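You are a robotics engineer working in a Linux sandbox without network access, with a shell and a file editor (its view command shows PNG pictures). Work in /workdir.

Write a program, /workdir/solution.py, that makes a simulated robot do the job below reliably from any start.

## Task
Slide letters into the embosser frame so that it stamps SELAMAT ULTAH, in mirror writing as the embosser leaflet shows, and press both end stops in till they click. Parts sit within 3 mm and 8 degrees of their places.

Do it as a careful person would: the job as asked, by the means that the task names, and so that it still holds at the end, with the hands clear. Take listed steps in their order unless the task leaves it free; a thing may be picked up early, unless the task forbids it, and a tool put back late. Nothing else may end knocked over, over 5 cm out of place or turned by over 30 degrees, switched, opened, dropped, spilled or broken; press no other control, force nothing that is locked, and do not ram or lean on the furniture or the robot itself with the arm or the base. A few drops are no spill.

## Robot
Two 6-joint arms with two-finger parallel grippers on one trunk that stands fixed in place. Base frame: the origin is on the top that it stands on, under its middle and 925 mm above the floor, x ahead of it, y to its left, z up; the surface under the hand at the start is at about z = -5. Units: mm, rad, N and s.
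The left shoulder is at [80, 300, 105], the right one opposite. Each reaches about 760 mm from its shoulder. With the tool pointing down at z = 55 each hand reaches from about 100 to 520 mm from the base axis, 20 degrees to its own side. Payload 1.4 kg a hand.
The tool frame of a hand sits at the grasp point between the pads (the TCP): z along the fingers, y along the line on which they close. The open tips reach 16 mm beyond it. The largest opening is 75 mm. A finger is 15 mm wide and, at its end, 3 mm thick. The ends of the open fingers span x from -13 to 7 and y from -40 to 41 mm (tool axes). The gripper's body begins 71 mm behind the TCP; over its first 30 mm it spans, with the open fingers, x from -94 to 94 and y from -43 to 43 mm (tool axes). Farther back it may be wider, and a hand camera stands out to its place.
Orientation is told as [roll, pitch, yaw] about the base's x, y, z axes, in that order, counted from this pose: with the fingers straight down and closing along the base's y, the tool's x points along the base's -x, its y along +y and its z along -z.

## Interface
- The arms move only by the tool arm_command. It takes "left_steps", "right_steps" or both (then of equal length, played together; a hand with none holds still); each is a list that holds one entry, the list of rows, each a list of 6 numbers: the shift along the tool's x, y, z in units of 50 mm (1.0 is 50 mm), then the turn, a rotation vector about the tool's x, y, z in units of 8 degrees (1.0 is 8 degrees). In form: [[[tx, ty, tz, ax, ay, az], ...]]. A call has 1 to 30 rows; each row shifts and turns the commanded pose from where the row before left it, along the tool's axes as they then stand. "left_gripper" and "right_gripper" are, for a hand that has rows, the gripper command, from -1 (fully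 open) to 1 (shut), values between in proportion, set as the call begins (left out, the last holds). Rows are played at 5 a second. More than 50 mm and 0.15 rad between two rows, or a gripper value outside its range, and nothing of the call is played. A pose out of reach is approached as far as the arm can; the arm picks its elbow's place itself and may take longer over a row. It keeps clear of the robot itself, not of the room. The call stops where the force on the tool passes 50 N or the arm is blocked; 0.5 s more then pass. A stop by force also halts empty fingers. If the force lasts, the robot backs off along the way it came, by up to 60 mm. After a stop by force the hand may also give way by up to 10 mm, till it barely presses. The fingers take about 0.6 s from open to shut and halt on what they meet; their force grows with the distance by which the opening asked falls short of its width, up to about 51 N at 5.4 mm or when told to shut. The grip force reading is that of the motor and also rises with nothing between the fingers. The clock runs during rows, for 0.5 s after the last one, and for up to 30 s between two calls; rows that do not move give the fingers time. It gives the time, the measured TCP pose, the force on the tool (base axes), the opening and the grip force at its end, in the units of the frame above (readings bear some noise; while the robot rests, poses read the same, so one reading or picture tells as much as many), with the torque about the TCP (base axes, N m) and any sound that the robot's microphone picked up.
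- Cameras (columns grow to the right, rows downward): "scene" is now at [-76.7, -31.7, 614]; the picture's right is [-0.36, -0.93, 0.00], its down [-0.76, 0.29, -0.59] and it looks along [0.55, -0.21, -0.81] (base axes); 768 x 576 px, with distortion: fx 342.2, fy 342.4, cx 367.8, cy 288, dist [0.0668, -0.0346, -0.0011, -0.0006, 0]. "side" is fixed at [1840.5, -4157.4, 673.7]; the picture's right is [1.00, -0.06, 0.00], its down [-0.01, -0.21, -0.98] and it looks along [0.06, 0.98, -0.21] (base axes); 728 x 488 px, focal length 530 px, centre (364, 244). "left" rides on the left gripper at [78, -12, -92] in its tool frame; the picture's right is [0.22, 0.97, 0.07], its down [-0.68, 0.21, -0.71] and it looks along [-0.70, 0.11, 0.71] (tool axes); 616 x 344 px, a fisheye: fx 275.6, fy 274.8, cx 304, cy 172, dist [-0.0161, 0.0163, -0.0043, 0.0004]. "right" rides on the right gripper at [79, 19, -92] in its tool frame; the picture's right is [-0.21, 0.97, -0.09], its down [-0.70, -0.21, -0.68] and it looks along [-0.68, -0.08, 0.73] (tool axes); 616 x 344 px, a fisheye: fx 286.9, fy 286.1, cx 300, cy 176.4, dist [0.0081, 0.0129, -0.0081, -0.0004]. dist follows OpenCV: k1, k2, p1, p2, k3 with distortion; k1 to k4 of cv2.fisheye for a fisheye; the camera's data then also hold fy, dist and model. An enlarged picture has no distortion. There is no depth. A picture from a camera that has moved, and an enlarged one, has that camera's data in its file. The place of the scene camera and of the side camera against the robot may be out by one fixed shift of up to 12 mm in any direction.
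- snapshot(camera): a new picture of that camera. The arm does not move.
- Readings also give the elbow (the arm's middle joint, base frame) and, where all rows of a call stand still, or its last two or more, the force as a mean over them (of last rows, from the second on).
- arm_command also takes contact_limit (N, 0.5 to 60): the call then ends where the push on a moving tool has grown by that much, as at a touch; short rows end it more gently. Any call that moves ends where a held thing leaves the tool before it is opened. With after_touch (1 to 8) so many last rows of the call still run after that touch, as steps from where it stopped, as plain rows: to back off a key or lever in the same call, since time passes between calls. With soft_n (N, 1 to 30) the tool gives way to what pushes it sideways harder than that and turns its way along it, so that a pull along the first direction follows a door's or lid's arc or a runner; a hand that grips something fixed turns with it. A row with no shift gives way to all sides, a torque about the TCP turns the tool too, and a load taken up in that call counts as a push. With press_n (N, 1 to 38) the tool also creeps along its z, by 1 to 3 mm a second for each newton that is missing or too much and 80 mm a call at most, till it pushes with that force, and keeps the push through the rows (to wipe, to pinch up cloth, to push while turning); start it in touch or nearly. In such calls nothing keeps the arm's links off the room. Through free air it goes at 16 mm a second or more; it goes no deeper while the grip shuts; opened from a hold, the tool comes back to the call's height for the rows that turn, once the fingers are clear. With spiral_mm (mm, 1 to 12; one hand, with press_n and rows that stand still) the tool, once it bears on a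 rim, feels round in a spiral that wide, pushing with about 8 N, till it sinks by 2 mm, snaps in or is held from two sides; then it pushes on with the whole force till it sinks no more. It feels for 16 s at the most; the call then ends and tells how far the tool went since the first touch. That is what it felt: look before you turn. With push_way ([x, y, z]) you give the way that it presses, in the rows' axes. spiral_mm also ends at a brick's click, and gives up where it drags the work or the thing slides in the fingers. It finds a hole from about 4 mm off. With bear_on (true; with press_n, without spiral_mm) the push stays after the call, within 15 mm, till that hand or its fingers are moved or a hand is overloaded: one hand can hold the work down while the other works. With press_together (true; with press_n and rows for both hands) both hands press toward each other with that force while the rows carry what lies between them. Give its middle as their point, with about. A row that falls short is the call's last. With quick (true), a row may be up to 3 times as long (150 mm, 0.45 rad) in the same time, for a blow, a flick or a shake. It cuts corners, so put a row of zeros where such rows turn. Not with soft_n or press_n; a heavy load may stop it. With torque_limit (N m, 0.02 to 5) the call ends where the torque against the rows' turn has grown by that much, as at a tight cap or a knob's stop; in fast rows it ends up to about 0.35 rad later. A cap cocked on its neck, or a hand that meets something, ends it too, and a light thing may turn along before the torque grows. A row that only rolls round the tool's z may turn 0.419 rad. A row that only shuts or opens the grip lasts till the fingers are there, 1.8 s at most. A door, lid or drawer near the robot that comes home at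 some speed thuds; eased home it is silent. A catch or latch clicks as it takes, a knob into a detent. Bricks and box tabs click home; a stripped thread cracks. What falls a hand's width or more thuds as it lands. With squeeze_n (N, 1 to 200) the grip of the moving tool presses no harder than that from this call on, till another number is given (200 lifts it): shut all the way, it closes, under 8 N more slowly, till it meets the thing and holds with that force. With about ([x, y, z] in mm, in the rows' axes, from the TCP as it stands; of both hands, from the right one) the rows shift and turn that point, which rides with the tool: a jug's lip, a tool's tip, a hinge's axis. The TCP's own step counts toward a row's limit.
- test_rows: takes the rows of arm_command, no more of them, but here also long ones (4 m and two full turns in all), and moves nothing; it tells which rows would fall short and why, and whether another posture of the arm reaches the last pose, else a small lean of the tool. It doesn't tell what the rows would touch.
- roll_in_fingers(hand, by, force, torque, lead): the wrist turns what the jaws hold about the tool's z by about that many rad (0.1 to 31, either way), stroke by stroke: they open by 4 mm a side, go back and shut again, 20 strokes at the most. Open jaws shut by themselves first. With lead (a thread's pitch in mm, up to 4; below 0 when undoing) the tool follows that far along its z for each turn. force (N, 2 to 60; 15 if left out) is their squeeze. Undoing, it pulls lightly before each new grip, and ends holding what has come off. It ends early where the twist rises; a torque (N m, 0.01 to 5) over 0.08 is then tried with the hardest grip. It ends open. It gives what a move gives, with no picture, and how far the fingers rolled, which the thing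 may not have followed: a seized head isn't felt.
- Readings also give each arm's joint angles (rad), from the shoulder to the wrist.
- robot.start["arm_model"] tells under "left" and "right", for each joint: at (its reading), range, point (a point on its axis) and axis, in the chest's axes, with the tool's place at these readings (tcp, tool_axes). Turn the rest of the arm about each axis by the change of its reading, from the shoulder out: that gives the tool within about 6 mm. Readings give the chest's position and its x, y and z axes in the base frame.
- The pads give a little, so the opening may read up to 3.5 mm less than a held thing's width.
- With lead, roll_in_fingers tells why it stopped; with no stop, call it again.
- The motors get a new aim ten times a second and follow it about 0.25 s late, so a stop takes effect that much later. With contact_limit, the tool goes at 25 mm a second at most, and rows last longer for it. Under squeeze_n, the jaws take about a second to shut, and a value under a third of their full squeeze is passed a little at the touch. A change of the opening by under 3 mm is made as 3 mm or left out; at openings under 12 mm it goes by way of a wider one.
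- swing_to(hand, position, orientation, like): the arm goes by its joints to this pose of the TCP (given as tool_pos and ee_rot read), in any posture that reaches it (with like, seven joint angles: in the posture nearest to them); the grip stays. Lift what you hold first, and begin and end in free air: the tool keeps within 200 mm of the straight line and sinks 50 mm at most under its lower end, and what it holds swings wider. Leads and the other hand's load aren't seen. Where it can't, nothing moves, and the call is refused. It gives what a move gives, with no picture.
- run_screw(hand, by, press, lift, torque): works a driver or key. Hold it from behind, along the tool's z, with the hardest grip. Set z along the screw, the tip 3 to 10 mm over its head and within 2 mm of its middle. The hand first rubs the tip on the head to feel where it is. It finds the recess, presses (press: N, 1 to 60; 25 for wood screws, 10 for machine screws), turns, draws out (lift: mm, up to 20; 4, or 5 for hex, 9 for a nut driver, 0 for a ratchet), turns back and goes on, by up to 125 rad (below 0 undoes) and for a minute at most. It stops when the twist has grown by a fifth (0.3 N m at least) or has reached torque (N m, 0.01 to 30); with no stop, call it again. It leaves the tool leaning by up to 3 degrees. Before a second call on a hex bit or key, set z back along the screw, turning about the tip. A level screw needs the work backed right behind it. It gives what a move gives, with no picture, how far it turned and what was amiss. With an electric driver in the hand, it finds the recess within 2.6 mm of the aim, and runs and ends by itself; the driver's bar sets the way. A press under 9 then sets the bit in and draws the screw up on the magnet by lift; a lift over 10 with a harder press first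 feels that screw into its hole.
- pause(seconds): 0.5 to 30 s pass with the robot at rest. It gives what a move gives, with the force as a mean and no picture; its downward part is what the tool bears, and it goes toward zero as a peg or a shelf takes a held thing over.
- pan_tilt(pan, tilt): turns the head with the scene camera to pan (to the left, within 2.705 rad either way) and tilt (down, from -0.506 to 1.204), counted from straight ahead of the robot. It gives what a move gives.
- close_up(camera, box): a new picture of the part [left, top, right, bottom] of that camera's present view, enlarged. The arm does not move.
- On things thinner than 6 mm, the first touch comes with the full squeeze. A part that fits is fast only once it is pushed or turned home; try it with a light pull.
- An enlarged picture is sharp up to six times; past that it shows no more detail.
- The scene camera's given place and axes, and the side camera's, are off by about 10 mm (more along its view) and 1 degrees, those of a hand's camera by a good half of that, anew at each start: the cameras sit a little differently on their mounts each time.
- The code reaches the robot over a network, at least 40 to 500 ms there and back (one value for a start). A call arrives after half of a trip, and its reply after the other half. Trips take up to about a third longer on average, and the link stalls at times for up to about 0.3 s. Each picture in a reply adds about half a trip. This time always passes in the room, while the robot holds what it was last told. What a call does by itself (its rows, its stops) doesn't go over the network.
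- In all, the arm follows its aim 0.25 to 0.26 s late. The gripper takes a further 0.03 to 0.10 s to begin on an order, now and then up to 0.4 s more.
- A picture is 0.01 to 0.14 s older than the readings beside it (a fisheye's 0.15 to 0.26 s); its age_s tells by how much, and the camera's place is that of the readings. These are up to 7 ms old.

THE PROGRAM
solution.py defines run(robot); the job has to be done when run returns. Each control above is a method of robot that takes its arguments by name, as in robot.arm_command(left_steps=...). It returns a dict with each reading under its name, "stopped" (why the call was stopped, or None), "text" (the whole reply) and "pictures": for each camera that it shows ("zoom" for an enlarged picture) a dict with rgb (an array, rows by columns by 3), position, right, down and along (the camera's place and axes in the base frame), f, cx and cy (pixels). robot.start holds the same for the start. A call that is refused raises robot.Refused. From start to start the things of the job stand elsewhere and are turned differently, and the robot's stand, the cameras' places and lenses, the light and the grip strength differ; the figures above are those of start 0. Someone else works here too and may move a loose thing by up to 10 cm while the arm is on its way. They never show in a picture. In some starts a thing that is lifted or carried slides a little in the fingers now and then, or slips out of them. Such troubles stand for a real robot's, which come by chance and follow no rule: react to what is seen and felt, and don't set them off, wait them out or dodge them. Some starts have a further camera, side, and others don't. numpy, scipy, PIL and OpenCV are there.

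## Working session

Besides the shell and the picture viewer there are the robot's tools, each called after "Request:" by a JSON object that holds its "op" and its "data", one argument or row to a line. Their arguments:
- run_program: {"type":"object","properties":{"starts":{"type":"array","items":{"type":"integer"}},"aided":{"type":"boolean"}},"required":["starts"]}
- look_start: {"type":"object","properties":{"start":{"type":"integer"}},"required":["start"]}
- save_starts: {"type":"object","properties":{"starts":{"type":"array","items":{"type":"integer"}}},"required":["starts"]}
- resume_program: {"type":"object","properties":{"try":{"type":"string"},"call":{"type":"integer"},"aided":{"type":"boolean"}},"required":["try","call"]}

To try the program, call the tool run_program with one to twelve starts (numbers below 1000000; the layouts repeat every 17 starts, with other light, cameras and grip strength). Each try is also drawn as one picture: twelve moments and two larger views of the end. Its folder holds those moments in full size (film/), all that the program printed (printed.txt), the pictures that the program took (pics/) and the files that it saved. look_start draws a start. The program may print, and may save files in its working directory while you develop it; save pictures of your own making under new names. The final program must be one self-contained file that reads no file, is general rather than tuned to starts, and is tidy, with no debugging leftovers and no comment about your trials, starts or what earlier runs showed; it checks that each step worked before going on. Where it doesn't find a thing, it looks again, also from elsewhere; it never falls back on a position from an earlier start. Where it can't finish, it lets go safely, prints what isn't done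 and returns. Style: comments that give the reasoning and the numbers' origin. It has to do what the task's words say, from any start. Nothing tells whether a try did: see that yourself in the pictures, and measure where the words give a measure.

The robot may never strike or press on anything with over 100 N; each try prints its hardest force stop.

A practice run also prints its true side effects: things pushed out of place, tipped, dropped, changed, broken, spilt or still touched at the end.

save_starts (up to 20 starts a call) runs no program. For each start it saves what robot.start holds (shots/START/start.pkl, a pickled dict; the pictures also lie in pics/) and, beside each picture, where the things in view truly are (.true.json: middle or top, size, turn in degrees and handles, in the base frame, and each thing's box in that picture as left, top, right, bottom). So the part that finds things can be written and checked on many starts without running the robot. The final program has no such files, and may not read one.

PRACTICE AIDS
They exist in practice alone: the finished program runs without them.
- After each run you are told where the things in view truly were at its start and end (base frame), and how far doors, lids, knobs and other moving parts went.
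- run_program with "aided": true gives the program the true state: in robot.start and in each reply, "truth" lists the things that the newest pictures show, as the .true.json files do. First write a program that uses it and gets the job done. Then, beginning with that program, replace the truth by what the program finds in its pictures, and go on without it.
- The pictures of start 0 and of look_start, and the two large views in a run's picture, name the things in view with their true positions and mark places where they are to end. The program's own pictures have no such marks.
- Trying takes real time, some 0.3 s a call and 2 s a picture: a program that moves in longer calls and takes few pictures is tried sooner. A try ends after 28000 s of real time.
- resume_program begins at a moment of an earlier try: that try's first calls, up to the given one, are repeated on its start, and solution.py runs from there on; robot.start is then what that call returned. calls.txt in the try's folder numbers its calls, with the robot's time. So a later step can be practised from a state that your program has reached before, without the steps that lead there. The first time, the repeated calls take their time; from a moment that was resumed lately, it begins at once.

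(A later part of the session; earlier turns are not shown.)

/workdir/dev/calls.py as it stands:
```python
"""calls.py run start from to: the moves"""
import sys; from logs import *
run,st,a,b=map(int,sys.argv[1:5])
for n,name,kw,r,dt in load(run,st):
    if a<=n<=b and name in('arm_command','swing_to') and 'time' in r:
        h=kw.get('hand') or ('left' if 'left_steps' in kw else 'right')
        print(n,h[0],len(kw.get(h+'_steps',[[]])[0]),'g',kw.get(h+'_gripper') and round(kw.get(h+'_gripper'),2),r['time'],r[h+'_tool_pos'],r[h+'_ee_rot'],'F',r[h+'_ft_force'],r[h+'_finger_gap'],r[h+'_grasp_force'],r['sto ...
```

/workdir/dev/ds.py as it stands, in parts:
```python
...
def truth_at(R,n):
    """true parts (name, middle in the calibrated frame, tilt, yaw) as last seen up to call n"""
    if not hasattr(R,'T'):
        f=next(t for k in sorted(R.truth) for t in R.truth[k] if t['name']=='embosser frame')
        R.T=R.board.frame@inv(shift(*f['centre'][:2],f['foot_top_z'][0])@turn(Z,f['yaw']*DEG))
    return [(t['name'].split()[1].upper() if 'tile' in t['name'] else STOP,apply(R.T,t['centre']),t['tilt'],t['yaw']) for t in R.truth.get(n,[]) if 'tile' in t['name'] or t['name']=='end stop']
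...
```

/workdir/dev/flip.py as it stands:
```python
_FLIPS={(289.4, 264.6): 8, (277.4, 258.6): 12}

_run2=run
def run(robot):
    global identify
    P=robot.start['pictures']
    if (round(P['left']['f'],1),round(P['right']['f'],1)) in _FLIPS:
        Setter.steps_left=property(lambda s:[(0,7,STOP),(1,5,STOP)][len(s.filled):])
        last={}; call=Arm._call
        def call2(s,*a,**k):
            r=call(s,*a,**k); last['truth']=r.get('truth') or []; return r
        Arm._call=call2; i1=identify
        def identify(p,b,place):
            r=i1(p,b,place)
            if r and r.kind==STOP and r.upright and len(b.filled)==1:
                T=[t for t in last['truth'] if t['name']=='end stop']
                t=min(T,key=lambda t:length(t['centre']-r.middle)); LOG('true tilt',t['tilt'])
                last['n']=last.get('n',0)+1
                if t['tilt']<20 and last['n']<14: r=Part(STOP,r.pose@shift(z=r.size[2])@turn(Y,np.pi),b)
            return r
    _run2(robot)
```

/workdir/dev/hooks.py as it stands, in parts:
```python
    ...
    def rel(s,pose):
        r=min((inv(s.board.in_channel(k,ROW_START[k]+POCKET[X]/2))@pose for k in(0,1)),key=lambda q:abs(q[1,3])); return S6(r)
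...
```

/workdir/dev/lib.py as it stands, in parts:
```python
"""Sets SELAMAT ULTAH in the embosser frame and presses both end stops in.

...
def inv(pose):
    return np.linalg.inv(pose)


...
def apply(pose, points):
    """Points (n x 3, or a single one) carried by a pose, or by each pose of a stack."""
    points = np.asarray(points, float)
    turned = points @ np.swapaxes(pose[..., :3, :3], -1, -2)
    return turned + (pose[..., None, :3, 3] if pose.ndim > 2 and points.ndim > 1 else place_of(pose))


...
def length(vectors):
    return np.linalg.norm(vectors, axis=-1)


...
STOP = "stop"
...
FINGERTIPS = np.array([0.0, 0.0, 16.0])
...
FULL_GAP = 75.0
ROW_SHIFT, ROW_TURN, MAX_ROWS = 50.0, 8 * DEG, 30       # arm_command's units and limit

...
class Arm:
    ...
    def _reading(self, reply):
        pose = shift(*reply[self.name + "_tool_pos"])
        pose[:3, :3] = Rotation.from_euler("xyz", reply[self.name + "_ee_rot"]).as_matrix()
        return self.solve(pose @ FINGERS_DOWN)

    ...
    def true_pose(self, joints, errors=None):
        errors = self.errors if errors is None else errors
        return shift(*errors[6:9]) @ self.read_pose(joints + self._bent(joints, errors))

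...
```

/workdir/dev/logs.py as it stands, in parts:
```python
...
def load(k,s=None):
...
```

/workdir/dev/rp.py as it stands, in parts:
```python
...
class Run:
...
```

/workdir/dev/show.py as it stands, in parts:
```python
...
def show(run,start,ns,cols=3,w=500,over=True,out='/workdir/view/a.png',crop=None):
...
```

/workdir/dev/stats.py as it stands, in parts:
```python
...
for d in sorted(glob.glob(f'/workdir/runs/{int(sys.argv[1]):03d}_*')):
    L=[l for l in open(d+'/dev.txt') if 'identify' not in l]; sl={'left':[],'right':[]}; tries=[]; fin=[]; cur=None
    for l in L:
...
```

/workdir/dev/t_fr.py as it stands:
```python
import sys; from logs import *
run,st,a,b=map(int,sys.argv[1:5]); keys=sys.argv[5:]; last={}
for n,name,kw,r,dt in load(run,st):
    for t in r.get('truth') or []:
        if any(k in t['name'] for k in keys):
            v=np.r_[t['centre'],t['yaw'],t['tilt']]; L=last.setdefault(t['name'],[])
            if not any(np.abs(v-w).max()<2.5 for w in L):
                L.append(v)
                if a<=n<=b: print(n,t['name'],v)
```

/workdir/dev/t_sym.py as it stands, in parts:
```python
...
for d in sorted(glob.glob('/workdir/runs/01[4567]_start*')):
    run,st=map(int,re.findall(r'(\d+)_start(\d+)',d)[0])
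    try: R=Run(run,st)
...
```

View /workdir/view/a.png

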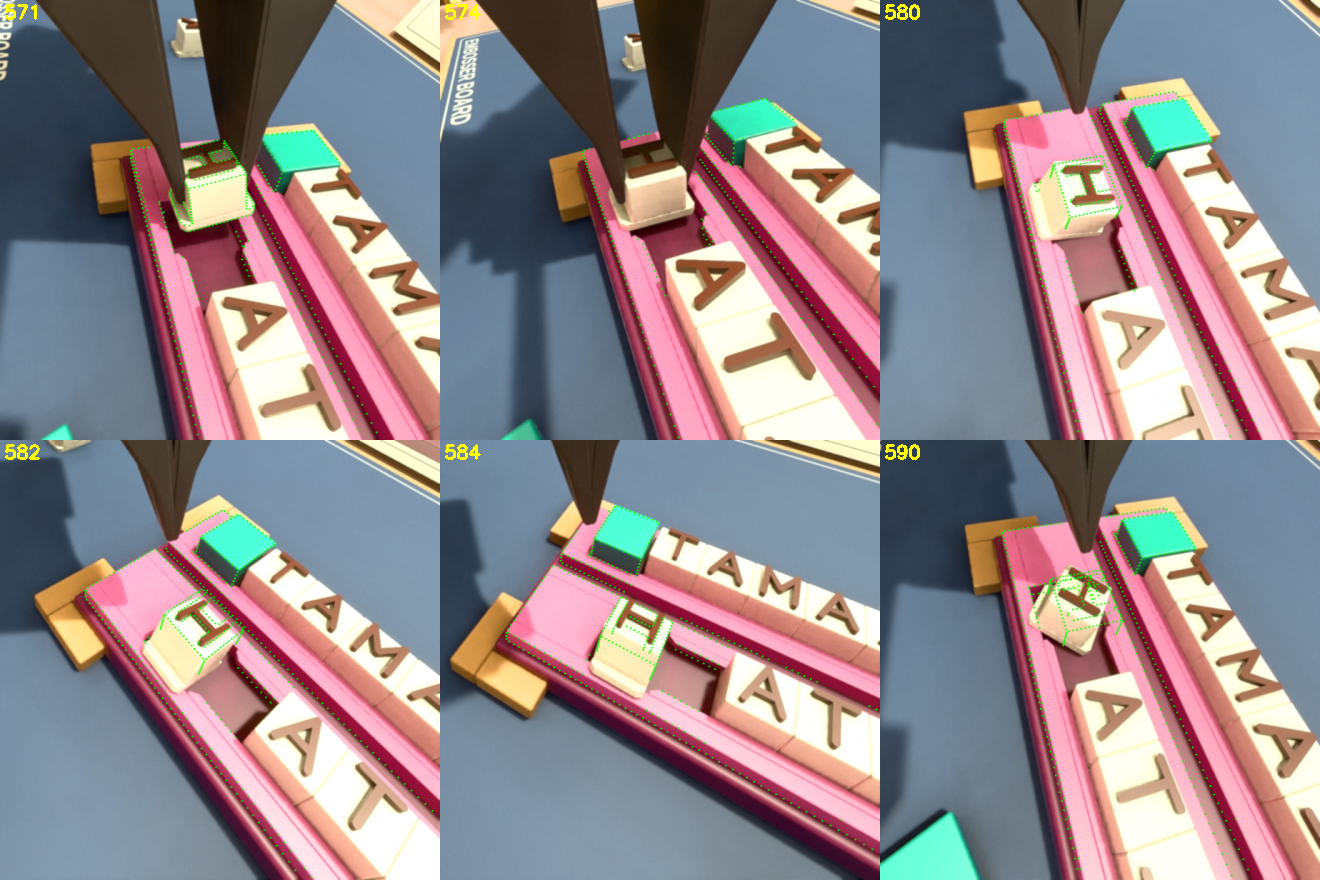

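```bash
cd /workdir/dev
cat > t_dip2.py <<'E'
import re,glob; from logs import *
rows=[]
for d in sorted(glob.glob('/workdir/runs/01[789]_start*')+glob.glob('/workdir/runs/02*_start*')):
    run,st=map(int,re.findall(r'(\d+)_start(\d+)',d)[0])
    try: L=load(run,st)
    except Exception: continue
    T={n:r['truth'] for n,name,kw,r,_ in L if r.get('truth')}; kind=None
    fr=next(t for k in sorted(T) for t in T[k] if t['name']=='embosser frame')
    for l in open(d+'/dev.txt'):
        m=re.match(r'\[(\d+)\] pick (\w+)',l)
        if m: kind=m[2]
        m=re.match(r'\[(\d+)\]   dip \[(.*?)\] depth (\S+) tips (\S+) F \[(.*?)\]',l)
        if m:
            n=int(m[1]); v=np.array(m[2].split(),float); dp=float(m[3])
            name='end stop' if kind=='stop' else f'letter {kind.lower()} tile'
            tp=[r[a+'_tool_pos'] for k,nm,kw,r,_ in L if k==n-1 and nm=='arm_command' for a in('left','right') if a+'_steps' in kw][0]
            t=min([t for t in T[n] if t['name']==name],key=lambda t:np.linalg.norm(np.subtract(t['centre'],tp)))
            rows.append((kind=='stop',t['foot_top_z'][0]/2+t['foot_top_z'][1]/2-t['size'][2]/2-fr['foot_top_z'][1]+dp,v[2],v[2]-dp,dp,v[0],v[1],v[3],v[4],float(m[5].split(',')[2]),run,st,n))
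R=np.array(rows); np.set_printoptions(precision=1,suppress=True,linewidth=200)
print('stop truez z z-depth depth x y rx ry Fz run st n')
for s in(0,1):
    Q=R[R[:,0]==s]; print(len(Q),'mean',Q[Q[:,1]<3,1:10].mean(0),'sd',Q[Q[:,1]<3,1:10].std(0)); print(Q[np.argsort(-Q[:,2]/Q[:,4])][:16-4*s])
E
python t_dip2.py; for s in 0 1 6 13; do echo == $s; grep -E "DROP|TROUBLE|fallen|search|pick (tile|fallen)" ../runs/018_start$s/dev.txt | grep -v "TROUBLE dropped" | sed -E "s/search \[.*\] /search /" | cut -c1-100 | tr '\n' ';'; echo; done
```

```text
stop truez z z-depth depth x y rx ry Fz run st n
182 mean [ 0.6 -0.1 -6.5  6.4 -0.9 -0.1 -0.   0.2  5.5] sd [0.3 0.8 1.  0.7 1.  0.4 0.2 0.3 1.4]
[[  0.    5.9   6.2   0.8   5.4  -7.1  -5.1  -0.3   1.6   7.2  18.   13.  132. ]
 [  0.    5.9   6.1   0.7   5.4  -7.5  -2.9  -0.2   1.4   6.2  17.   13.  205. ]
 [  0.    5.4   5.   -0.4   5.4  -5.8  -1.6  -0.2   0.9   6.6  18.   13.  619. ]
 [  0.    7.1   5.7  -0.9   6.6  -3.6  -2.7  -0.2   1.6   8.   17.    5.  746. ]
 [  0.    7.5   5.8  -1.2   7.   -2.3  -2.5  -0.3   0.6   6.3  17.    3.  260. ]
 [  0.    6.    3.8  -2.7   6.5  -3.6  -1.3  -0.7   1.3   8.3  18.    5.  574. ]
 [  0.    0.4   2.3  -4.1   6.4  -2.6  -0.8  -0.2   0.6   6.3  18.    1.  247. ]
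 [  0.    0.3   1.4  -4.4   5.8  -0.2   0.   -0.3   0.1   8.9  17.    9.  494. ]
 [  0.    0.9   1.5  -4.9   6.4  -0.9  -0.3  -0.    0.1   9.2  18.    2.  643. ]
 [  0.    0.5   1.5  -5.5   7.    1.6  -0.2   0.4  -0.2   4.9  18.    6.  711. ]
 [  0.    0.5   1.6  -5.9   7.5  -0.1   0.1  -0.1  -0.1   7.7  18.    0.  312. ]
 [  0.    0.4   1.3  -5.1   6.4  -0.2  -0.2  -0.1   0.    4.9  18.    7.  549. ]
 [  0.    0.4   1.3  -5.1   6.4  -1.7  -0.6  -0.3   0.7   6.3  17.    1.  244. ]
 [  0.    1.    1.1  -4.4   5.5  -0.9  -0.6   0.1   0.3   6.8  17.   16.  239. ]
 [  0.    0.5   1.4  -6.1   7.5  -0.1   0.1  -0.    0.2   7.4  17.    0.  298. ]
 [  0.    0.5   1.3  -6.2   7.5   0.6   0.1  -0.4   0.2   7.7  18.    0.  602. ]]
26 mean [ 1.4  1.2 -5.1  6.3 -0.1  0.   0.1  0.1  5.7] sd [0.5 0.6 0.8 0.7 0.6 0.3 0.2 0.3 1.2]
[[  1.    2.    2.1  -3.4   5.5  -0.9  -0.4   0.4   0.1   5.   17.   16.  664. ]
 [  1.    2.    1.8  -3.7   5.5   0.5   0.   -0.    0.1   4.9  17.   16.  383. ]
 [  1.    1.4   2.   -4.4   6.4  -0.4  -0.3   0.    0.    4.9  18.    2.  349. ]
 [  1.    1.6   1.9  -4.2   6.1  -0.7  -0.4   0.1  -0.3   5.2  18.    8.   83. ]
 [  1.    1.    2.1  -4.9   7.    0.8   0.   -0.3  -0.1   7.4  18.    6.  422. ]
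 [  1.    1.9   1.4  -4.    5.4   0.4  -0.3   0.3   0.1   5.1  17.   13.  373. ]
 [  1.    1.5   1.9  -5.6   7.5  -0.7  -0.4  -0.    0.8   7.4  18.    0.  695. ]
 [  1.    0.9   1.6  -4.8   6.4   0.3   0.2   0.1   0.4   5.1  18.    7.  363. ]
 [  1.    1.2   1.4  -4.3   5.7  -0.1  -0.2   0.3   0.3   5.9  17.   11.  561. ]
 [  1.    1.5   1.7  -5.8   7.5   0.4   0.4   0.1   0.    9.5  17.    0.  415. ]
 [  1.    1.3   1.3  -4.5   5.8   0.   -0.1   0.1   0.4   6.   17.    9.  332. ]
 [  1.    0.6   1.2  -4.4   5.6   0.    0.2   0.3  -0.    7.1  18.   12.   85. ]]
== 0
[34] search None 0;[102] search 1;[178] DROP L low;[193] search 2;[232] DROP A route;[236] search 3;[269] fallen [-66.7  28.   32.2];[271] pick fallen part right [309.1 -53.1  50.1] tilt 0 cost -1.2 to [298.9  43.8   4.9];[343] DROP M route;[349] search 4;[367] pick tile right [376.9 -38.5  27.4] tilt 0 cost 14.0 to [233.2  43.5  15.7];[385] pick tile left [223.6  59.9  30.2] tilt 35 cost 0.8 to [180.4  54.8   8.4];[402] pick tile right [302.2  35.2  27. ] tilt 0 cost 14.0 to [301.3  33.9  15.7];[418] pick tile left [295.4  54.   30.1] tilt 35 cost 0.9 to [295.8  42.7   8.4];[518] DROP T high;[523] search 5;[558] fallen [-68.8  25.8  32.2];[560] pick fallen part right [306.9 -50.9  50.1] tilt 0 cost -1.2 to [268.9  43.3   4.9];[623] DROP stop frame;[627] search 6;[661] fallen [ 34.4 -25.8  32.2];[663] pick fallen part right [ 256.9 -155.    50.1] tilt 0 cost -2.1 to [218.8  52.5   4.9];[778] DROP L frame;[782] search 7;[813] fallen [-28.  -25.8  38.6];[815] pick fallen part right [255.9 -92.6  56.6] tilt 0 cost -1.1 to [389.5   5.3   4.9];[860] pick tile left [334.6  62.   27.2] tilt 0 cost 14.0 to [332.1  37.2  19.2];[876] pick tile left [341.2  50.5  30. ] tilt -35 cost 0.8 to [189.6 117.1  12.3];[896] pick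 tile left [279.1  47.   30.2] tilt 35 cost 2.3 to [352.4  48.7  12.3];[910] search 8;[920] DROP T high;[924] search 9;    self.bench.search([kind for _, _, kind in self.steps_left]);    def se2(s,w=None): LOG('search',w,s.searches); se(s,w); LOG('known',''.join(sorted(p.kind[0] for;  File "solution.py", line 1596, in search;
== 1
[34] search None 0;[207] DROP L frame;[216] search 1;[318] DROP M frame;[324] search 2;[327] pick tile left [288.2 237.9  23.9] tilt 0 cost 14.0 to [383.   36.1  13.8];[343] pick tile right [374.2  22.5  25.8] tilt 35 cost 0.8 to [220.1 -69.5   8.1];[364] pick tile left [224.8 -70.2  28.1] tilt 35 cost 2.8 to [377.   26.5   4.9];[368] TROUBLE the fingers hold 21.6 mm, not the tile's 16.9;[386] search 3;[390] pick tile right [370.9  18.5  25.6] tilt 35 cost 2.6 to [ 221.7 -113.3    4.8];[403] search 4;[464] DROP A frame;[468] search 5;[556] fallen [-46.3  23.2  29.4];[558] pick fallen part left [309.8 139.4  44.2] tilt 0 cost -2.0 to [384.6  78.1   1.8];[635] DROP stop frame;[640] search 6;[736] fallen [  3.6 -17.8  25.7];[738] pick fallen part left [263.7  94.1  40.5] tilt 0 cost -1.7 to [379.3  28.4   1.8];[788] DROP U high;[792] search 7;[868] fallen [-26.7 -23.2  34.9];[870] pick fallen part left [261.6 124.8  49.7] tilt 0 cost -1.2 to [311.2 -44.8   1.8];
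== 6
[34] search None 0;[264] DROP A frame;[270] search 1;[348] DROP stop frame;[352] search 2;[394] fallen [-26.3 -22.2  26.2];[396] pick fallen part right [306.  -87.5  41.9] tilt 0 cost -1.1 to [298.7  45.3   2.7];[448] DROP U high;[452] search 3;[505] fallen [-42.4 -24.2  26.2];[507] pick fallen part right [304.3 -71.3  41.9] tilt 0 cost -1.1 to [298.7  45.3   2.7];[523] pick tile right [315.8  30.4  28.7] tilt 35 cost 2.6 to [295.7  46.4   6.1];[536] search 4;[605] TROUBLE the right arm stopped: stopped in row 24 (right hand): the held thing left the tool; t;[608] search 5;[663] fallen [-50.5 -18.2  32.2];[665] pick fallen part right [310.6 -63.3  47.9] tilt 0 cost -0.9 to [298.7  45.3   2.7];[679] search 6;[856] DROP stop high;[860] search 7;[905] fallen [-46.5 -16.2  32.2];[907] pick fallen part right [312.4 -70.3  49. ] tilt 14 cost -0.2 to [298.7  45.3   2.7];
== 13
[34] search None 0;[210] DROP A frame;[214] search 1;[250] fallen None;[368] DROP T low;[385] search 2;[448] DROP stop route;[453] search 3;[488] DROP U frame;[492] search 4;[511] pick tile left [424.1  25.9  30.5] tilt -35 cost 0.9 to [295.9 -68.9  18.6];[529] pick tile right [293.  -74.   28.8] tilt 35 cost 0.8 to [297.4 -73.3   8.1];[533] TROUBLE the fingers hold 22.8 mm, not the tile's 17.4;[544] search 5;[549] search 6;[585] fallen [ 14.7 -18.4  21.6];[588] pick fallen part right [329.9  52.9  40.3] tilt 7 cost -1.1 to [ 256.5 -111.8    5. ];[591] TROUBLE the right arm stopped: stopped in row 1 (right hand): the force on the tool passed its;[606] search 7;[674] TROUBLE the left hand is held 9 mm off its aim;[678] search 8;[690] DROP L low;[705] search 9;[826] DROP H high;[830] search 10;[864] fallen [-45.9 -22.   24.7];[866] pick fallen part left [331.  119.   43.9] tilt 14 cost -1.9 to [299.3 -74.9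   5. ];[914] DROP stop high;[919] search 11;    self.bench.search([kind for _, _, kind in self.steps_left]);    def se2(s,w=None): LOG('search',w,s.searches); se(s,w); LOG('known',''.join(sorted(p.kind[0] for;  File "solution.py", line 1596, in search;
```

```bash
cd /workdir/dev; f(){ awk -v a=$2 -v b=$3 '{n=substr($1,2)+0} n>=a&&n<=b' ../runs/018_start$1/dev.txt | grep -v "\] -$" | cut -c1-170; }; f 1 340 370; python t_fr.py 18 1 320 410 "letter m"; f 13 508 534;  f 13 583 606; f 13 664 676; python t_fr.py 18 13 488 680 "letter u" frame | awk 'NR<45'; python show.py 18 1 4 330 343 361 364 390; cp ../view/a.png ../view/b.png; python calls.py 18 13 586 606 | cut -c1-200
```

```text
[343] pick tile right [374.2  22.5  25.8] tilt 35 cost 0.8 to [220.1 -69.5   8.1]
[350]   gap 16.9
[362] identify [218.8 -69.2  13. ] tile [219.4 -73.1  14.9] -101 -0.0
[364] identify [219.4 -73.1  14.9] tile [213.9 -74.5  12.9] 44 -0.0
[364] pick tile left [224.8 -70.2  28.1] tilt 35 cost 2.8 to [377.   26.5   4.9]
[368] TROUBLE the fingers hold 21.6 mm, not the tile's 16.9
331 letter m tile [295. 233.  40. -65. 102.]
332 letter m tile [385.  23.  40. 155. 102.]
334 letter m tile [385.  23.  16. 154. 102.]
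351 letter m tile [222. -71.  38.  20.  33.]
353 letter m tile [225. -70.  19.  19.  32.]
355 letter m tile [227. -76.  14.  20.   0.]
368 letter m tile [228. -78.  39.  19.   0.]
369 letter m tile [231. -84.  64.  19.   1.]
370 letter m tile [382.  21.  38.  38.  69.]
372 letter m tile [385.  20.  18.  40.  70.]
374 letter m tile [ 383.   16.   13. -145.   90.]
393 letter m tile [384.  15.  14. -43.  90.]
394 letter m tile [384.  15.  39. -51.  90.]
395 letter m tile [ 226. -117.   36.  119.   20.]
397 letter m tile [ 228. -117.   17.  119.   19.]
399 letter m tile [ 226. -114.   14.  121.    0.]
[508] identify [535.8  -5.4  12.3] tile [574.  -11.1   4.9] 156 -0.25
[508] known FHKLTstt
[511] identify [424.9  22.4  15.4] tile [422.2  19.7  15.6] -107 -1.0
[511] pick tile left [424.1  25.9  30.5] tilt -35 cost 0.9 to [295.9 -68.9  18.6]
[517]   gap 16.0
[525] identify [299.4 -75.   16.1] tile [298.8 -73.4  16.8] 85 -0.0
[529] identify [298.8 -73.4  16.8] tile [301.2 -69.1  15.1] 130 0.0
[529] pick tile right [293.  -74.   28.8] tilt 35 cost 0.8 to [297.4 -73.3   8.1]
[533] TROUBLE the fingers hold 22.8 mm, not the tile's 17.4
[585] fallen [ 14.7 -18.4  21.6]
[585] known AFHKLTfs
[588] pick fallen part right [329.9  52.9  40.3] tilt 7 cost -1.1 to [ 256.5 -111.8    5. ]
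[591] TROUBLE the right arm stopped: stopped in row 1 (right hand): the force on the tool passed its limit at 50 N (the readings are from after the stop); the commanded p
[601] identify [ 256.5 -111.8   17.3] U [ 255.1 -114.8   12.4] -100 1.0
[606] search ['U', 'L', 'T', 'A', 'H', 'stop'] 7
[606] known AFHKLTUs
[666] identify [ 255.5 -111.    12.7] L [ 254.6 -112.4   13.5] -40 1.0
[670] identify [ 254.6 -112.4   13.5] L [ 253.5 -111.5   15.6] -39 1.0
[670] pick L left [ 251.2 -109.6   33.7] tilt 12 cost 0.3 to frame
[674] TROUBLE the left hand is held 9 mm off its aim
488 letter u tile [344.  33.  60. -94.   1.]
489 letter u tile [334.  49.  30. -92.  16.]
591 letter u tile [337.  49.  37. -93.   1.]
593 letter u tile [338.  50.  64. -93.   1.]
594 letter u tile [ 260. -118.   44. -100.    1.]
596 letter u tile [ 262. -118.   18. -100.    1.]
613 letter u tile [342. 115.  55. -94.  12.]
615 letter u tile [342. 118.  35. -94.  11.]
617 letter u tile [342. 107.  31. -95.  13.]
618 letter u tile [338. 117.  32. -95.   1.]
620 letter u tile [340. 123.  37. -94.   2.]
621 letter u tile [341. 117.  39. -95.  13.]
623 letter u tile [340. 110.  30. -94.  11.]
624 letter u tile [339. 112.  27. -95.   3.]
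627 letter u tile [339. 112.  27. -94.   0.]
643 letter u tile [337.  90.  27. -95.   0.]
644 letter u tile [335.  65.  27. -95.   0.]
645 letter u tile [333.  42.  27. -95.   0.]
646 letter u tile [331.  20.  27. -95.   0.]
647 letter u tile [331.  17.  27. -95.   0.]
no picture 361
586 l 9 g None 1061.8 [215.1, 301.1, 127.6] [0.007, -0.002, 0.004] F [0.6, -1.0, 1.0] 0.0 41.3 
587 r 19 g None 1066.5 [334.8, 68.1, 70.1] [-0.065, -0.176, 1.606] F [-1.8, -2.4, 0.6] 0.0 42.2 
588 r 1 g -0.0 1067.9 [336.1, 69.6, 69.5] [-0.065, -0.176, 1.606] F [-1.3, -3.9, -1.2] 38.0 0.1 
589 r 2 g None 1070.1 [332.3, 64.5, 63.8] [-0.049, -0.155, 1.596] F [0.0, -0.4, -0.6] 38.0 0.0 
590 r 3 g None 1071.6 [335.4, 66.5, 43.3] [-0.057, -0.164, 1.608] F [-0.2, 0.5, 2.8] 38.0 0.0 
591 r 1 g 1.0 1072.9 [335.0, 66.8, 53.2] [-0.067, -0.178, 1.607] F [-0.7, -1.6, 0.1] 16.8 55.3 stopped in row 1 (right hand): the force on the tool passed its limit at 50 N (the readings are from afte
592 r 0 g None 1074.1 [335.1, 66.8, 53.6] [-0.065, -0.178, 1.607] F [-0.4, -2.5, 0.1] 16.8 54.7 
593 r 4 g None 1075.9 [334.9, 67.7, 80.0] [-0.068, -0.18, 1.609] F [-2.0, -2.6, -1.2] 16.8 55.7 
594 r 10 g None 1078.9 [260.8, -102.5, 58.3] [-0.049, -0.152, 1.496] F [-0.7, -1.3, 0.9] 16.5 54.5 
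596 r 4 g None 1081.3 [263.0, -103.2, 32.8] [-0.049, -0.152, 1.494] F [-0.5, 0.1, 0.4] 16.5 54.7 
597 r 2 g None 1082.7 [262.5, -102.7, 33.1] [-0.049, -0.15, 1.496] F [-0.6, -1.1, -0.1] 16.5 54.9 
598 r 1 g 0.27 1084.0 [262.3, -102.4, 33.2] [-0.05, -0.15, 1.498] F [-0.5, -0.4, -0.2] 27.5 0.1 
599 r 4 g None 1085.8 [262.1, -102.8, 58.9] [-0.052, -0.152, 1.497] F [1.0, 0.0, -1.3] 27.5 0.1 
600 r 1 g 1.0 1087.2 [262.5, -102.7, 59.9] [-0.052, -0.154, 1.497] F [0.6, 0.1, -0.9] 0.0 42.0 
```

```bash
cd /workdir/dev; python - <<'E'
from show import *
show(18,1,[362,364],2,400,out='/workdir/view/a.png',crop=(.2,.2,.8,.8)); show(18,13,[525,529],2,400,out='/workdir/view/b.png',crop=(.2,.2,.8,.8))
cv2.imwrite('/workdir/view/a.png',np.hstack([cv2.imread('/workdir/view/a.png'),cv2.imread('/workdir/view/b.png')]))
E
python t_fr.py 18 13 505 548 "letter" | cut -c1-80;  python calls.py 18 13 668 677 | cut -c1-150
```

```text
512 letter a tile [ 425.   19.   19. -110.  143.]
513 letter a tile [ 425.   20.   19. -110.  140.]
514 letter a tile [ 426.   21.   18. -106.  105.]
516 letter a tile [ 431.   19.   20. -106.   89.]
517 letter a tile [ 430.   20.   44. -107.   89.]
518 letter a tile [307. -76.  41. 120.  90.]
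520 letter a tile [308. -77.  20. 118.  90.]
522 letter a tile [305. -74.  17.  26.  90.]
532 letter a tile [ 305.  -74.   17. -112.   90.]
533 letter a tile [306. -73.  45.  68.  90.]
534 letter a tile [305. -73.  72.  52.  91.]
535 letter a tile [303. -76.  41. -41.  20.]
537 letter a tile [304. -74.  19. -40.  19.]
539 letter a tile [302. -73.  17. -41.   0.]
668 l 20 g None 1210.4 [266.7, -111.8, 57.4] [-0.019, -0.202, -0.675] F [-0.2, 1.3, 0.6] 0.0 41.5 
669 l 1 g 0.24 1211.7 [266.5, -111.9, 57.4] [-0.019, -0.202, -0.675] F [-1.3, 1.7, -0.5] 28.0 0.0 
671 l 2 g None 1214.1 [262.0, -111.4, 53.8] [-0.028, -0.189, -0.66] F [1.2, -3.8, 0.6] 28.0 0.2 
672 l 2 g None 1215.4 [262.0, -111.8, 44.8] [-0.033, -0.215, -0.656] F [2.3, -3.5, 4.8] 28.0 0.1 
673 l 2 g None 1216.8 [261.5, -112.0, 43.9] [-0.035, -0.211, -0.658] F [-0.6, 4.0, 4.1] 28.0 0.1 
674 l 2 g None 1218.1 [261.2, -112.1, 44.1] [-0.035, -0.213, -0.658] F [1.5, 1.1, 5.2] 28.0 0.1 
675 l 4 g None 1220.0 [266.6, -112.2, 72.6] [-0.033, -0.22, -0.66] F [-2.4, 3.8, -1.9] 28.0 0.2 
```

View /workdir/view/a.png

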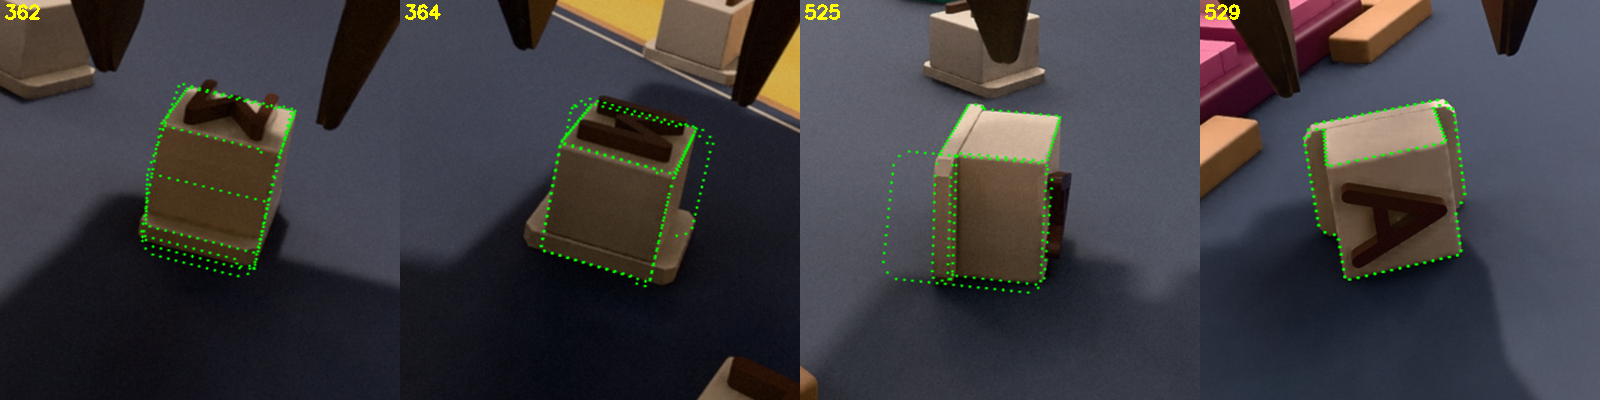

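```bash
cd /workdir/dev; python t_fr.py 18 13 625 690 "letter l" | cut -c1-80; awk '{n=substr($1,2)+0} n>=654&&n<=690' ../runs/018_start13/dev.txt | grep -v "\] -$" | cut -c1-150; grep -E "^\[[0-9]+\] (left|right|board)" ../runs/018_start13/dev.txt; python show.py 18 13 3 400 666 670 677
```

```text
658 letter l tile [505. -46.  38.  11.   0.]
659 letter l tile [ 260. -112.   39.  -40.    1.]
661 letter l tile [ 260. -114.   17.  -40.    0.]
688 letter l tile [ 259. -114.   42.  -40.    1.]
689 letter l tile [338. 115.  53. -94.  12.]
690 letter l tile [340. 116.  38. -94.  12.]
[658]   gap 16.5
[666] identify [ 255.5 -111.    12.7] L [ 254.6 -112.4   13.5] -40 1.0
[670] identify [ 254.6 -112.4   13.5] L [ 253.5 -111.5   15.6] -39 1.0
[670] pick L left [ 251.2 -109.6   33.7] tilt 12 cost 0.3 to frame
[674] TROUBLE the left hand is held 9 mm off its aim
[678] search ['L', 'T', 'A', 'H', 'stop'] 8
[678] known AFHKLTs
[680] identify [ 253.5 -111.5   15.6] L [ 253.4 -112.6   16. ] -39 1.0
[684] identify [ 253.4 -112.6   16. ] L [ 251.6 -110.1   13.7] -40 1.0
[684] pick L right [ 254.5 -112.5   32.1] tilt 16 cost 0.9 to frame
[688]   gap 16.2
[690] DROP L low
[34] board [348.9  67.9   5. ] -94.2 [0.918, 0.918, 0.773] leaflet 175.0 corr [0.5 0.4 0.4 0.2 0.1 0.1]
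[34] right [-0.2 -0.3  1.   2.6 -0.7  5.3] [ 8.5 -0.6  0.9]
[34] left [-0.2 -0.5  0.4 -0.  -1.3  0.9] [-8.3  0.6 -0.9]
```

View /workdir/view/a.png

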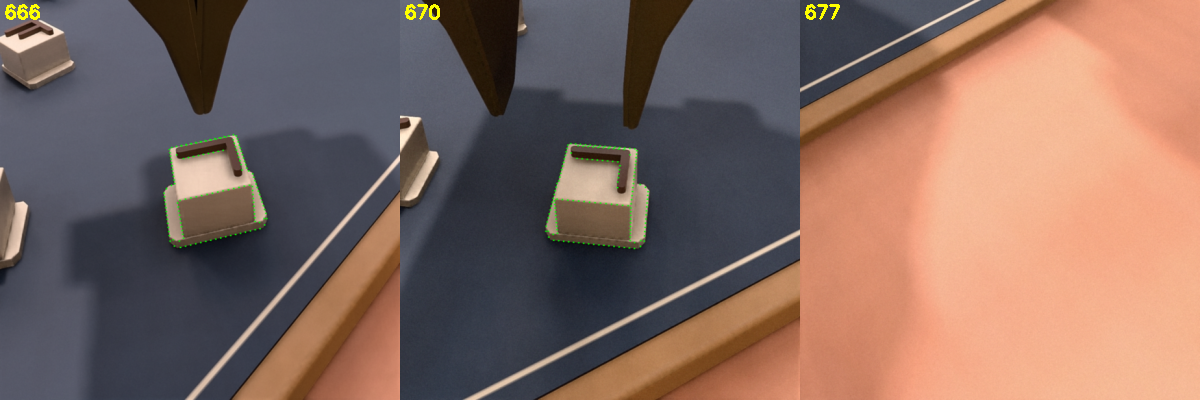

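```bash
cd /workdir/dev; cat > t_desc.py <<'E'
from ds import *; import re,glob
np.set_printoptions(precision=1,suppress=True,linewidth=200)
rows=[]
for d in sorted(glob.glob('/workdir/runs/01[789]_start*')+glob.glob('/workdir/runs/02*_start*')):
    run,st=map(int,re.findall(r'(\d+)_start(\d+)',d)[0])
    try: R=Run(run,st)
    except Exception: continue
    M={n:kw for n,kw in R.notes if 'move' in kw}
    for l in open(d+'/dev.txt'):
        m=re.match(r'\[(\d+)\] pick',l)
        if not m: continue
        n=int(m[1]); ms=[]
        for k in range(n+1,n+10):
            if k not in M: break
            ms.append(M[k])
        if not ms: continue
        a=R.arms[ms[0]['move']]; a.errors=[kw for k,kw in R.pn.items() if k<=n and kw['pic']==a.name][-1]['errors']
        goal=a.true_pose(ms[-1]['path'][-1]); rel=lambda j:apply(inv(goal)@a.true_pose(j),FINGERTIPS)-FINGERTIPS
        i=next(i for i,q in enumerate(ms) if length(rel(q['path'][-1]))<1)
        rows.append(np.r_[rel(ms[i]['j0'])[1],rel(ms[i]['joints']),rel(ms[i]['cmd'])[1],len(ms)-i,i,run,st,n])
        if (run,st,n)==(18,13,670):
            for q in ms: print(rel(q['j0']),rel(q['path'][-1]),rel(q['cmd']),rel(q['joints']),q['bias']*1000)
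R=np.array(rows); print(len(R),R[:,:6].mean(0),R[:,:6].std(0)); print(R[np.argsort(-np.abs(R[:,2]))[:8]]); print(R[np.argsort(-np.abs(R[:,0]))[:6]])
E
python t_desc.py
```

```text
[-1.1  3.4 11.6] [ 4.  -4.1  7. ] [ 8.3 -6.2  4.6] [ 3.4  1.4 15.1] [  3.4 -11.6  19.   -4.2   3.6   1.8]
[ 3.4  1.4 15.1] [ 9.4 -4.  31.4] [13.1 -4.5 28.7] [ 4.9  0.7 23.9] [ 1.4 -9.6 21.  -6.2  4.4  0.1]
[ 4.9  0.7 23.9] [ 9.4 -4.  31.4] [19.5 -7.2 39.4] [ 5.   0.5 24. ] [-0.6 -7.6 23.  -8.2  5.  -1.5]
[ 5.   0.5 24. ] [ 9.4 -4.  31.4] [20.8 -8.4 41. ] [ 5.4  0.2 24.4] [ -2.6  -5.6  25.  -10.2   5.6  -3.2]
[ 5.4  0.2 24.4] [ 0. -0.  0.] [2.2 2.  0.5] [-4.4  0.1 -3.3] [  3.4 -11.6  19.   -4.2   3.6   1.8]
407 [ 0.1  0.1 -0.   0.1 -0.2  2.1] [1.5 1.4 1.  1.6 2.4 1.6]
[[  1.6  -4.    4.7  -1.1  -4.2   2.    1.   17.   13.  620. ]
 [ -2.7  -1.5  -3.8   2.    0.8   6.    0.   17.   11.  342. ]
 [ -1.3  -3.3  -3.4  -1.2   4.    7.    1.   17.    5.  145. ]
 [ -0.    0.3   3.1   0.4   2.6   5.    1.   18.   13.  789. ]
 [ -0.7   2.2  -3.    1.2  -2.1   2.    0.   18.    8.  149. ]
 [ -1.4   6.6   2.9  -3.4   1.7   4.    0.   18.   13.  511. ]
 [ -0.2   0.1  -2.8   0.8  -2.9   2.    0.   17.   16.  653. ]
 [ -1.9  -0.3  -2.6   1.4  -8.5   2.    0.   18.   13.  821. ]]
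[[  7.8   1.7  -0.4   1.6  -2.7   4.    0.   17.    0.  732. ]
 [ -7.5  -0.2  -0.2  -1.   -0.2   1.    0.   17.    0.  393. ]
 [  5.6   4.5   0.7   0.9  -3.7   3.    1.   17.    7.  633. ]
 [  5.6   1.1  -0.3   1.1  -2.3   3.    1.   17.    7.  331. ]
 [  4.6  -0.5   0.1   0.2  -3.3   1.    1.   17.    6.  242. ]
 [  4.3   0.9  -0.4   1.1  -2.9   1.    1.   17.    5.  102. ]]
```

```bash
cd /workdir/dev; cat > t_ch.py <<'E'
import re,glob,numpy as np
np.set_printoptions(precision=2,suppress=True,linewidth=200)
rows=[]
for d in sorted(glob.glob('/workdir/runs/01[789]_start*')+glob.glob('/workdir/runs/02*_start*')):
    run,st=map(int,re.findall(r'(\d+)_start(\d+)',d)[0])
    try: L=open(d+'/dev.txt').readlines()
    except Exception: continue
    for l in L:
        m=re.match(r'\[(\d+)\]   part (\w+) \w+ (\S+) \[(.*?)\] \[(.*?)\]',l)
        if m: rows.append([m[2]=='stop',float(m[3].replace('None','nan')),*map(float,m[4].split()),*map(float,m[5].split(',')),run,st,int(m[1])])
R=np.array(rows); ok=~np.isnan(R[:,1])
for s in(0,1):
    Q=R[ok&(R[:,0]==s)]; print(s,len(Q)); print(np.percentile(Q[:,2:11],[0,1,10,50,90,99,100],axis=0))
Q=R[ok&(R[:,0]==0)]; print(Q[np.argsort(-Q[:,4])[:5]]); print(Q[np.argsort(Q[:,9])[:5]])
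print('none:',[(int(a),int(b),int(c),int(s)) for s,a,b,c in R[~ok][:,[0,-3,-2,-1]] if not(a==18 and b==5 and c>590)])
E
python t_ch.py
```

```text
0 440
[[-4.5  -1.3  -1.6  -0.8  -1.6  -2.    0.74  0.53  0.24]
 [-3.1  -0.5  -1.3  -0.26 -0.86 -0.8   0.79  0.67  0.33]
 [-2.1  -0.1  -1.   -0.   -0.6  -0.5   0.83  0.73  0.58]
 [-0.8   0.4  -0.4   0.3  -0.1  -0.1   0.87  0.83  0.72]
 [ 0.4   0.8   1.3   0.81  0.5   0.3   0.94  0.93  0.88]
 [ 1.72  1.3   2.    2.1   1.    0.7   0.97  0.98  0.96]
 [ 2.9   1.6   2.6   2.8   1.4   1.    0.99  0.99  0.98]]
1 95
[[-2.4  -2.   -1.2  -2.1  -3.   -1.5   0.77  0.74  0.73]
 [-2.31 -1.91 -0.64 -1.16 -1.87 -1.03  0.77  0.75  0.74]
 [-1.1  -1.3   0.5  -0.8  -1.6  -0.56  0.81  0.82  0.79]
 [ 0.    0.2   2.1   0.5  -0.7   0.    0.85  0.87  0.87]
 [ 1.6   0.8   3.1   1.3   1.    0.7   0.92  0.98  0.96]
 [ 1.9   0.91  3.7   1.9   1.61  1.31  0.96  0.98  0.98]
 [ 1.9   1.1   3.7   1.9   1.7   1.4   0.96  0.98  0.98]]
[[  0.    21.2    0.7   -1.3    2.6    0.3   -0.5   -1.1    0.85   0.53   0.49  18.     5.   584.  ]
 [  0.    18.1   -0.2   -0.8    2.3    0.3   -0.6   -0.3    0.85   0.83   0.85  17.     1.   841.  ]
 [  0.    18.    -0.3   -0.4    2.3    0.3   -0.4   -0.3    0.86   0.74   0.74  17.     1.   803.  ]
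 [  0.    18.1   -0.3   -0.3    2.2    0.2   -0.6   -0.3    0.85   0.72   0.71  17.     1.   778.  ]
 [  0.    18.    -0.2   -0.1    2.     0.5   -0.6   -0.4    0.85   0.74   0.71  17.     1.   795.  ]]
[[  0.    21.2    0.7   -1.3    2.6    0.3   -0.5   -1.1    0.85   0.53   0.49  18.     5.   584.  ]
 [  0.    24.4   -1.    -0.    -0.1    0.2   -0.5   -0.2    0.9    0.61   0.4   17.     3.   603.  ]
 [  0.   110.6   -0.7    0.3   -0.3   -0.2   -0.2   -0.1    0.84   0.64   0.61  18.     1.   170.  ]
 [  0.     0.1    0.4    0.     0.7   -0.1    0.5    0.4    0.86   0.64   0.59  18.     5.   560.  ]
 [  0.     0.3    0.2    0.6   -0.8   -0.    -0.1   -0.1    0.82   0.66   0.57  17.     1.   171.  ]]
none: [(17, 3, 630, 1), (18, 12, 357, 1), (18, 12, 367, 1), (18, 12, 377, 1), (18, 12, 389, 1), (18, 12, 399, 1), (18, 12, 401, 1), (18, 12, 411, 1), (18, 12, 423, 1), (18, 12, 459, 1), (18, 12, 469, 1), (18, 12, 555, 1), (18, 12, 557, 1), (18, 12, 575, 1), (18, 12, 587, 1), (18, 12, 597, 1), (18, 12, 607, 1), (18, 12, 620, 1), (18, 12, 630, 1), (18, 5, 580, 0), (18, 5, 582, 0), (18, 5, 590, 0), (18, 8, 413, 1), (18, 8, 424, 1), (18, 8, 462, 1), (18, 8, 464, 1), (18, 8, 493, 1), (18, 8, 622, 1), (18, 8, 634, 1)]
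```

```bash
cd /workdir/dev; for s in 12 8; do grep -E "\] (board|left|right)|part stop|NO FRAME" ../runs/018_start$s/dev.txt | awk '{n=substr($1,2)+0} n<40|| (n>260&&n<470)' | cut -c1-150 | head -24; done; grep -E "^\[63[02]\]" ../runs/017_start3/dev.txt
```

```text
[34] board [ 264.  -131.4   -0.8] -92.2 [0.854, 0.854, 0.805] leaflet 179.0 corr [0.4 0.3 0.3 0.1 0.1 0.1]
[34] right [ 1.  -0.3  0.5  1.2  3.1 -0.9] [-8.2 -2.1  1.4]
[34] left [-0.5 -0.4  1.4  4.5  0.3 -4.6] [8.4 2.1 0.9]
[268]   part stop right 0.0 [ 1.5  0.2  2.5  0.8 -1.  -0.6] [0.87, 0.98, 0.96]
[276]   part stop right -0.3 [ 1.8  0.2  2.2  0.8 -0.9 -0.5] [0.88, 0.98, 0.97]
[316] board [ 267.3 -133.6   -1. ] -92.3 [0.859, 0.859, 0.816] leaflet 180.0 corr [1.1 1.2 0.4 0.2 0.1 0.1]
[316] right [ 0.7 -0.6  0.1  1.8  3.2 -0.5] [-6.9 -4.   0.7]
[316] left [-0.4  1.8 -0.1  3.9  0.1 -4.3] [6.9 4.  1.6]
[357]   part stop right None [-0.7 -1.   2.9  1.2 -0.3 -0.1] [0.8, 0.74, 0.86]
[359]   part stop right -0.6 [-0.2  0.2  1.1  0.   0.7  0.3] [0.83, 0.84, 0.88]
[367]   part stop right None [-0.9 -1.8  3.1  0.6 -0.3 -0.1] [0.8, 0.76, 0.91]
[369]   part stop right -0.6 [-0.5 -0.   1.1  0.9  0.9  0.7] [0.82, 0.82, 0.87]
[377]   part stop right None [-1.  -1.   1.9 -0.2 -0.3  0. ] [0.8, 0.66, 0.82]
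[379]   part stop right -0.6 [ 0.2  0.8 -0.6 -0.8 -0.3  0.1] [0.83, 0.8, 0.89]
[389]   part stop right None [-1.   0.4 -0.7  0.3 -0.1  0.2] [0.81, 0.62, 0.89]
[391]   part stop right -0.6 [ 0.2  0.9 -0.5 -0.5 -0.2  0.2] [0.83, 0.79, 0.87]
[399]   part stop right None [-0.6 -1.5  4.   0.1 -0.7 -0.3] [0.81, 0.81, 0.95]
[401]   part stop right None [-0.4  0.2  1.1  1.8  0.7  0.5] [0.82, 0.76, 0.88]
[403]   part stop right -0.5 [-1.1 -0.6  1.8  1.9  1.   0.7] [0.84, 0.93, 0.9]
[411]   part stop right None [-1.   0.8 -0.9 -0.9  0.2  0. ] [0.81, 0.73, 0.91]
[413]   part stop right -0.6 [-0.3  0.1  0.7  1.2  0.6  0.5] [0.82, 0.85, 0.91]
[423]   part stop right None [-1.2  0.5 -0.4  0.9  0.   0.2] [0.81, 0.69, 0.84]
[425]   part stop right -0.7 [-0.7 -0.2  1.5  1.5  1.   0.5] [0.82, 0.85, 0.88]
[433]   part stop right 0.3 [-1.1 -1.9  3.2  0.6 -0.4 -0.4] [0.81, 0.8, 0.81]
[34] board [318.  -77.9   5.4] -91.1 [1.05, 1.05, 0.871] leaflet 207.0 corr [0.4 0.3 0.5 0.3 0.2 0.1]
[34] right [ 0.7 -0.3  0.3 -0.5  1.8  3.6] [0.9 2.6 0.1]
[34] left [-0.8 -0.4  0.1 -0.6 -3.6 -0.1] [-1.  -2.6 -0.3]
[265]   part stop left -0.3 [ 0.1  0.9  0.9  1.2 -1.6 -0. ] [0.86, 0.85, 0.77]
[273]   part stop left -0.3 [ 0.   0.9  0.8  1.2 -1.7  0.1] [0.85, 0.87, 0.78]
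[282]   part stop left -0.3 [ 0.1  0.9  0.8  1.2 -1.5  0.2] [0.86, 0.86, 0.79]
[290]   part stop left -0.2 [-0.1  0.9  0.9  1.1 -1.7  0. ] [0.85, 0.86, 0.74]
[301]   part stop left -0.1 [-0.1  0.8  0.9  1.2 -1.5  0.3] [0.86, 0.87, 0.84]
[311]   part stop left -0.1 [ 0.1  0.7  0.8  1.1 -1.7  0.3] [0.88, 0.89, 0.84]
[321]   part stop left -0.1 [ 0.1  0.8  0.9  1.3 -1.7  0.5] [0.84, 0.87, 0.84]
[331]   part stop left -0.2 [ 0.1  0.9  0.8  1.3 -1.5  0.2] [0.86, 0.84, 0.82]
[371] board [322.9 -78.5   5.3] -91.2 [1.066, 1.066, 0.877] leaflet 211.0 corr [1.4 1.1 0.6 0.3 0.1 0.1]
[371] right [ 0.3  0.7 -0.1 -1.4  2.   3.3] [ 2.2  0.  -0.3]
[371] left [-0.5 -0.5 -0.5 -0.4 -3.9 -0.4] [-2.3 -0.1  0.1]
[413]   part stop right None [-1.8 -1.7  3.9 -1.2 -1.6 -0.7] [0.81, 0.86, 0.8]
[415]   part stop right 0.2 [-2.3 -0.5  3.1  1.4  0.9  0.6] [0.78, 0.86, 0.9]
[424]   part stop right None [-1.5 -2.4  4.1 -0.5 -1.5 -0. ] [0.8, 0.79, 0.86]
[426]   part stop right 0.2 [-0.9 -0.2  1.6 -0.1  0.1 -0. ] [0.77, 0.83, 0.81]
[434]   part stop right 0.6 [-1.5 -1.6  3.7 -0.8 -1.4 -0.6] [0.81, 0.84, 0.88]
[444]   part stop right 0.5 [-0.1 -0.7  2.4 -2.1 -3.  -0.7] [0.82, 0.83, 0.86]
[453]   part stop right -0.1 [ 0.7  0.7  0.1 -0.9 -0.7 -0.3] [0.82, 0.79, 0.84]
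[462]   part stop right None [-0.8 -2.4  4.1  0.2 -0.8 -0.1] [0.79, 0.87, 0.83]
[464]   part stop right None [-2.5 -1.4  4.1  0.4 -1.9  0.2] [0.78, 0.91, 0.9]
[466]   part stop right -0.1 [-1.6 -1.2  3.2  1.9  1.7  0.6] [0.8, 0.91, 0.81]
[630]   part stop right None [-0.1 -0.6  2.6 -0.5 -0.1  1.3] [0.87, 0.78, 0.92]
[632]   part stop right -0.8 [ 0.3 -0.6  2.5 -0.6 -1.4  0.6] [0.88, 0.91, 0.84]
```

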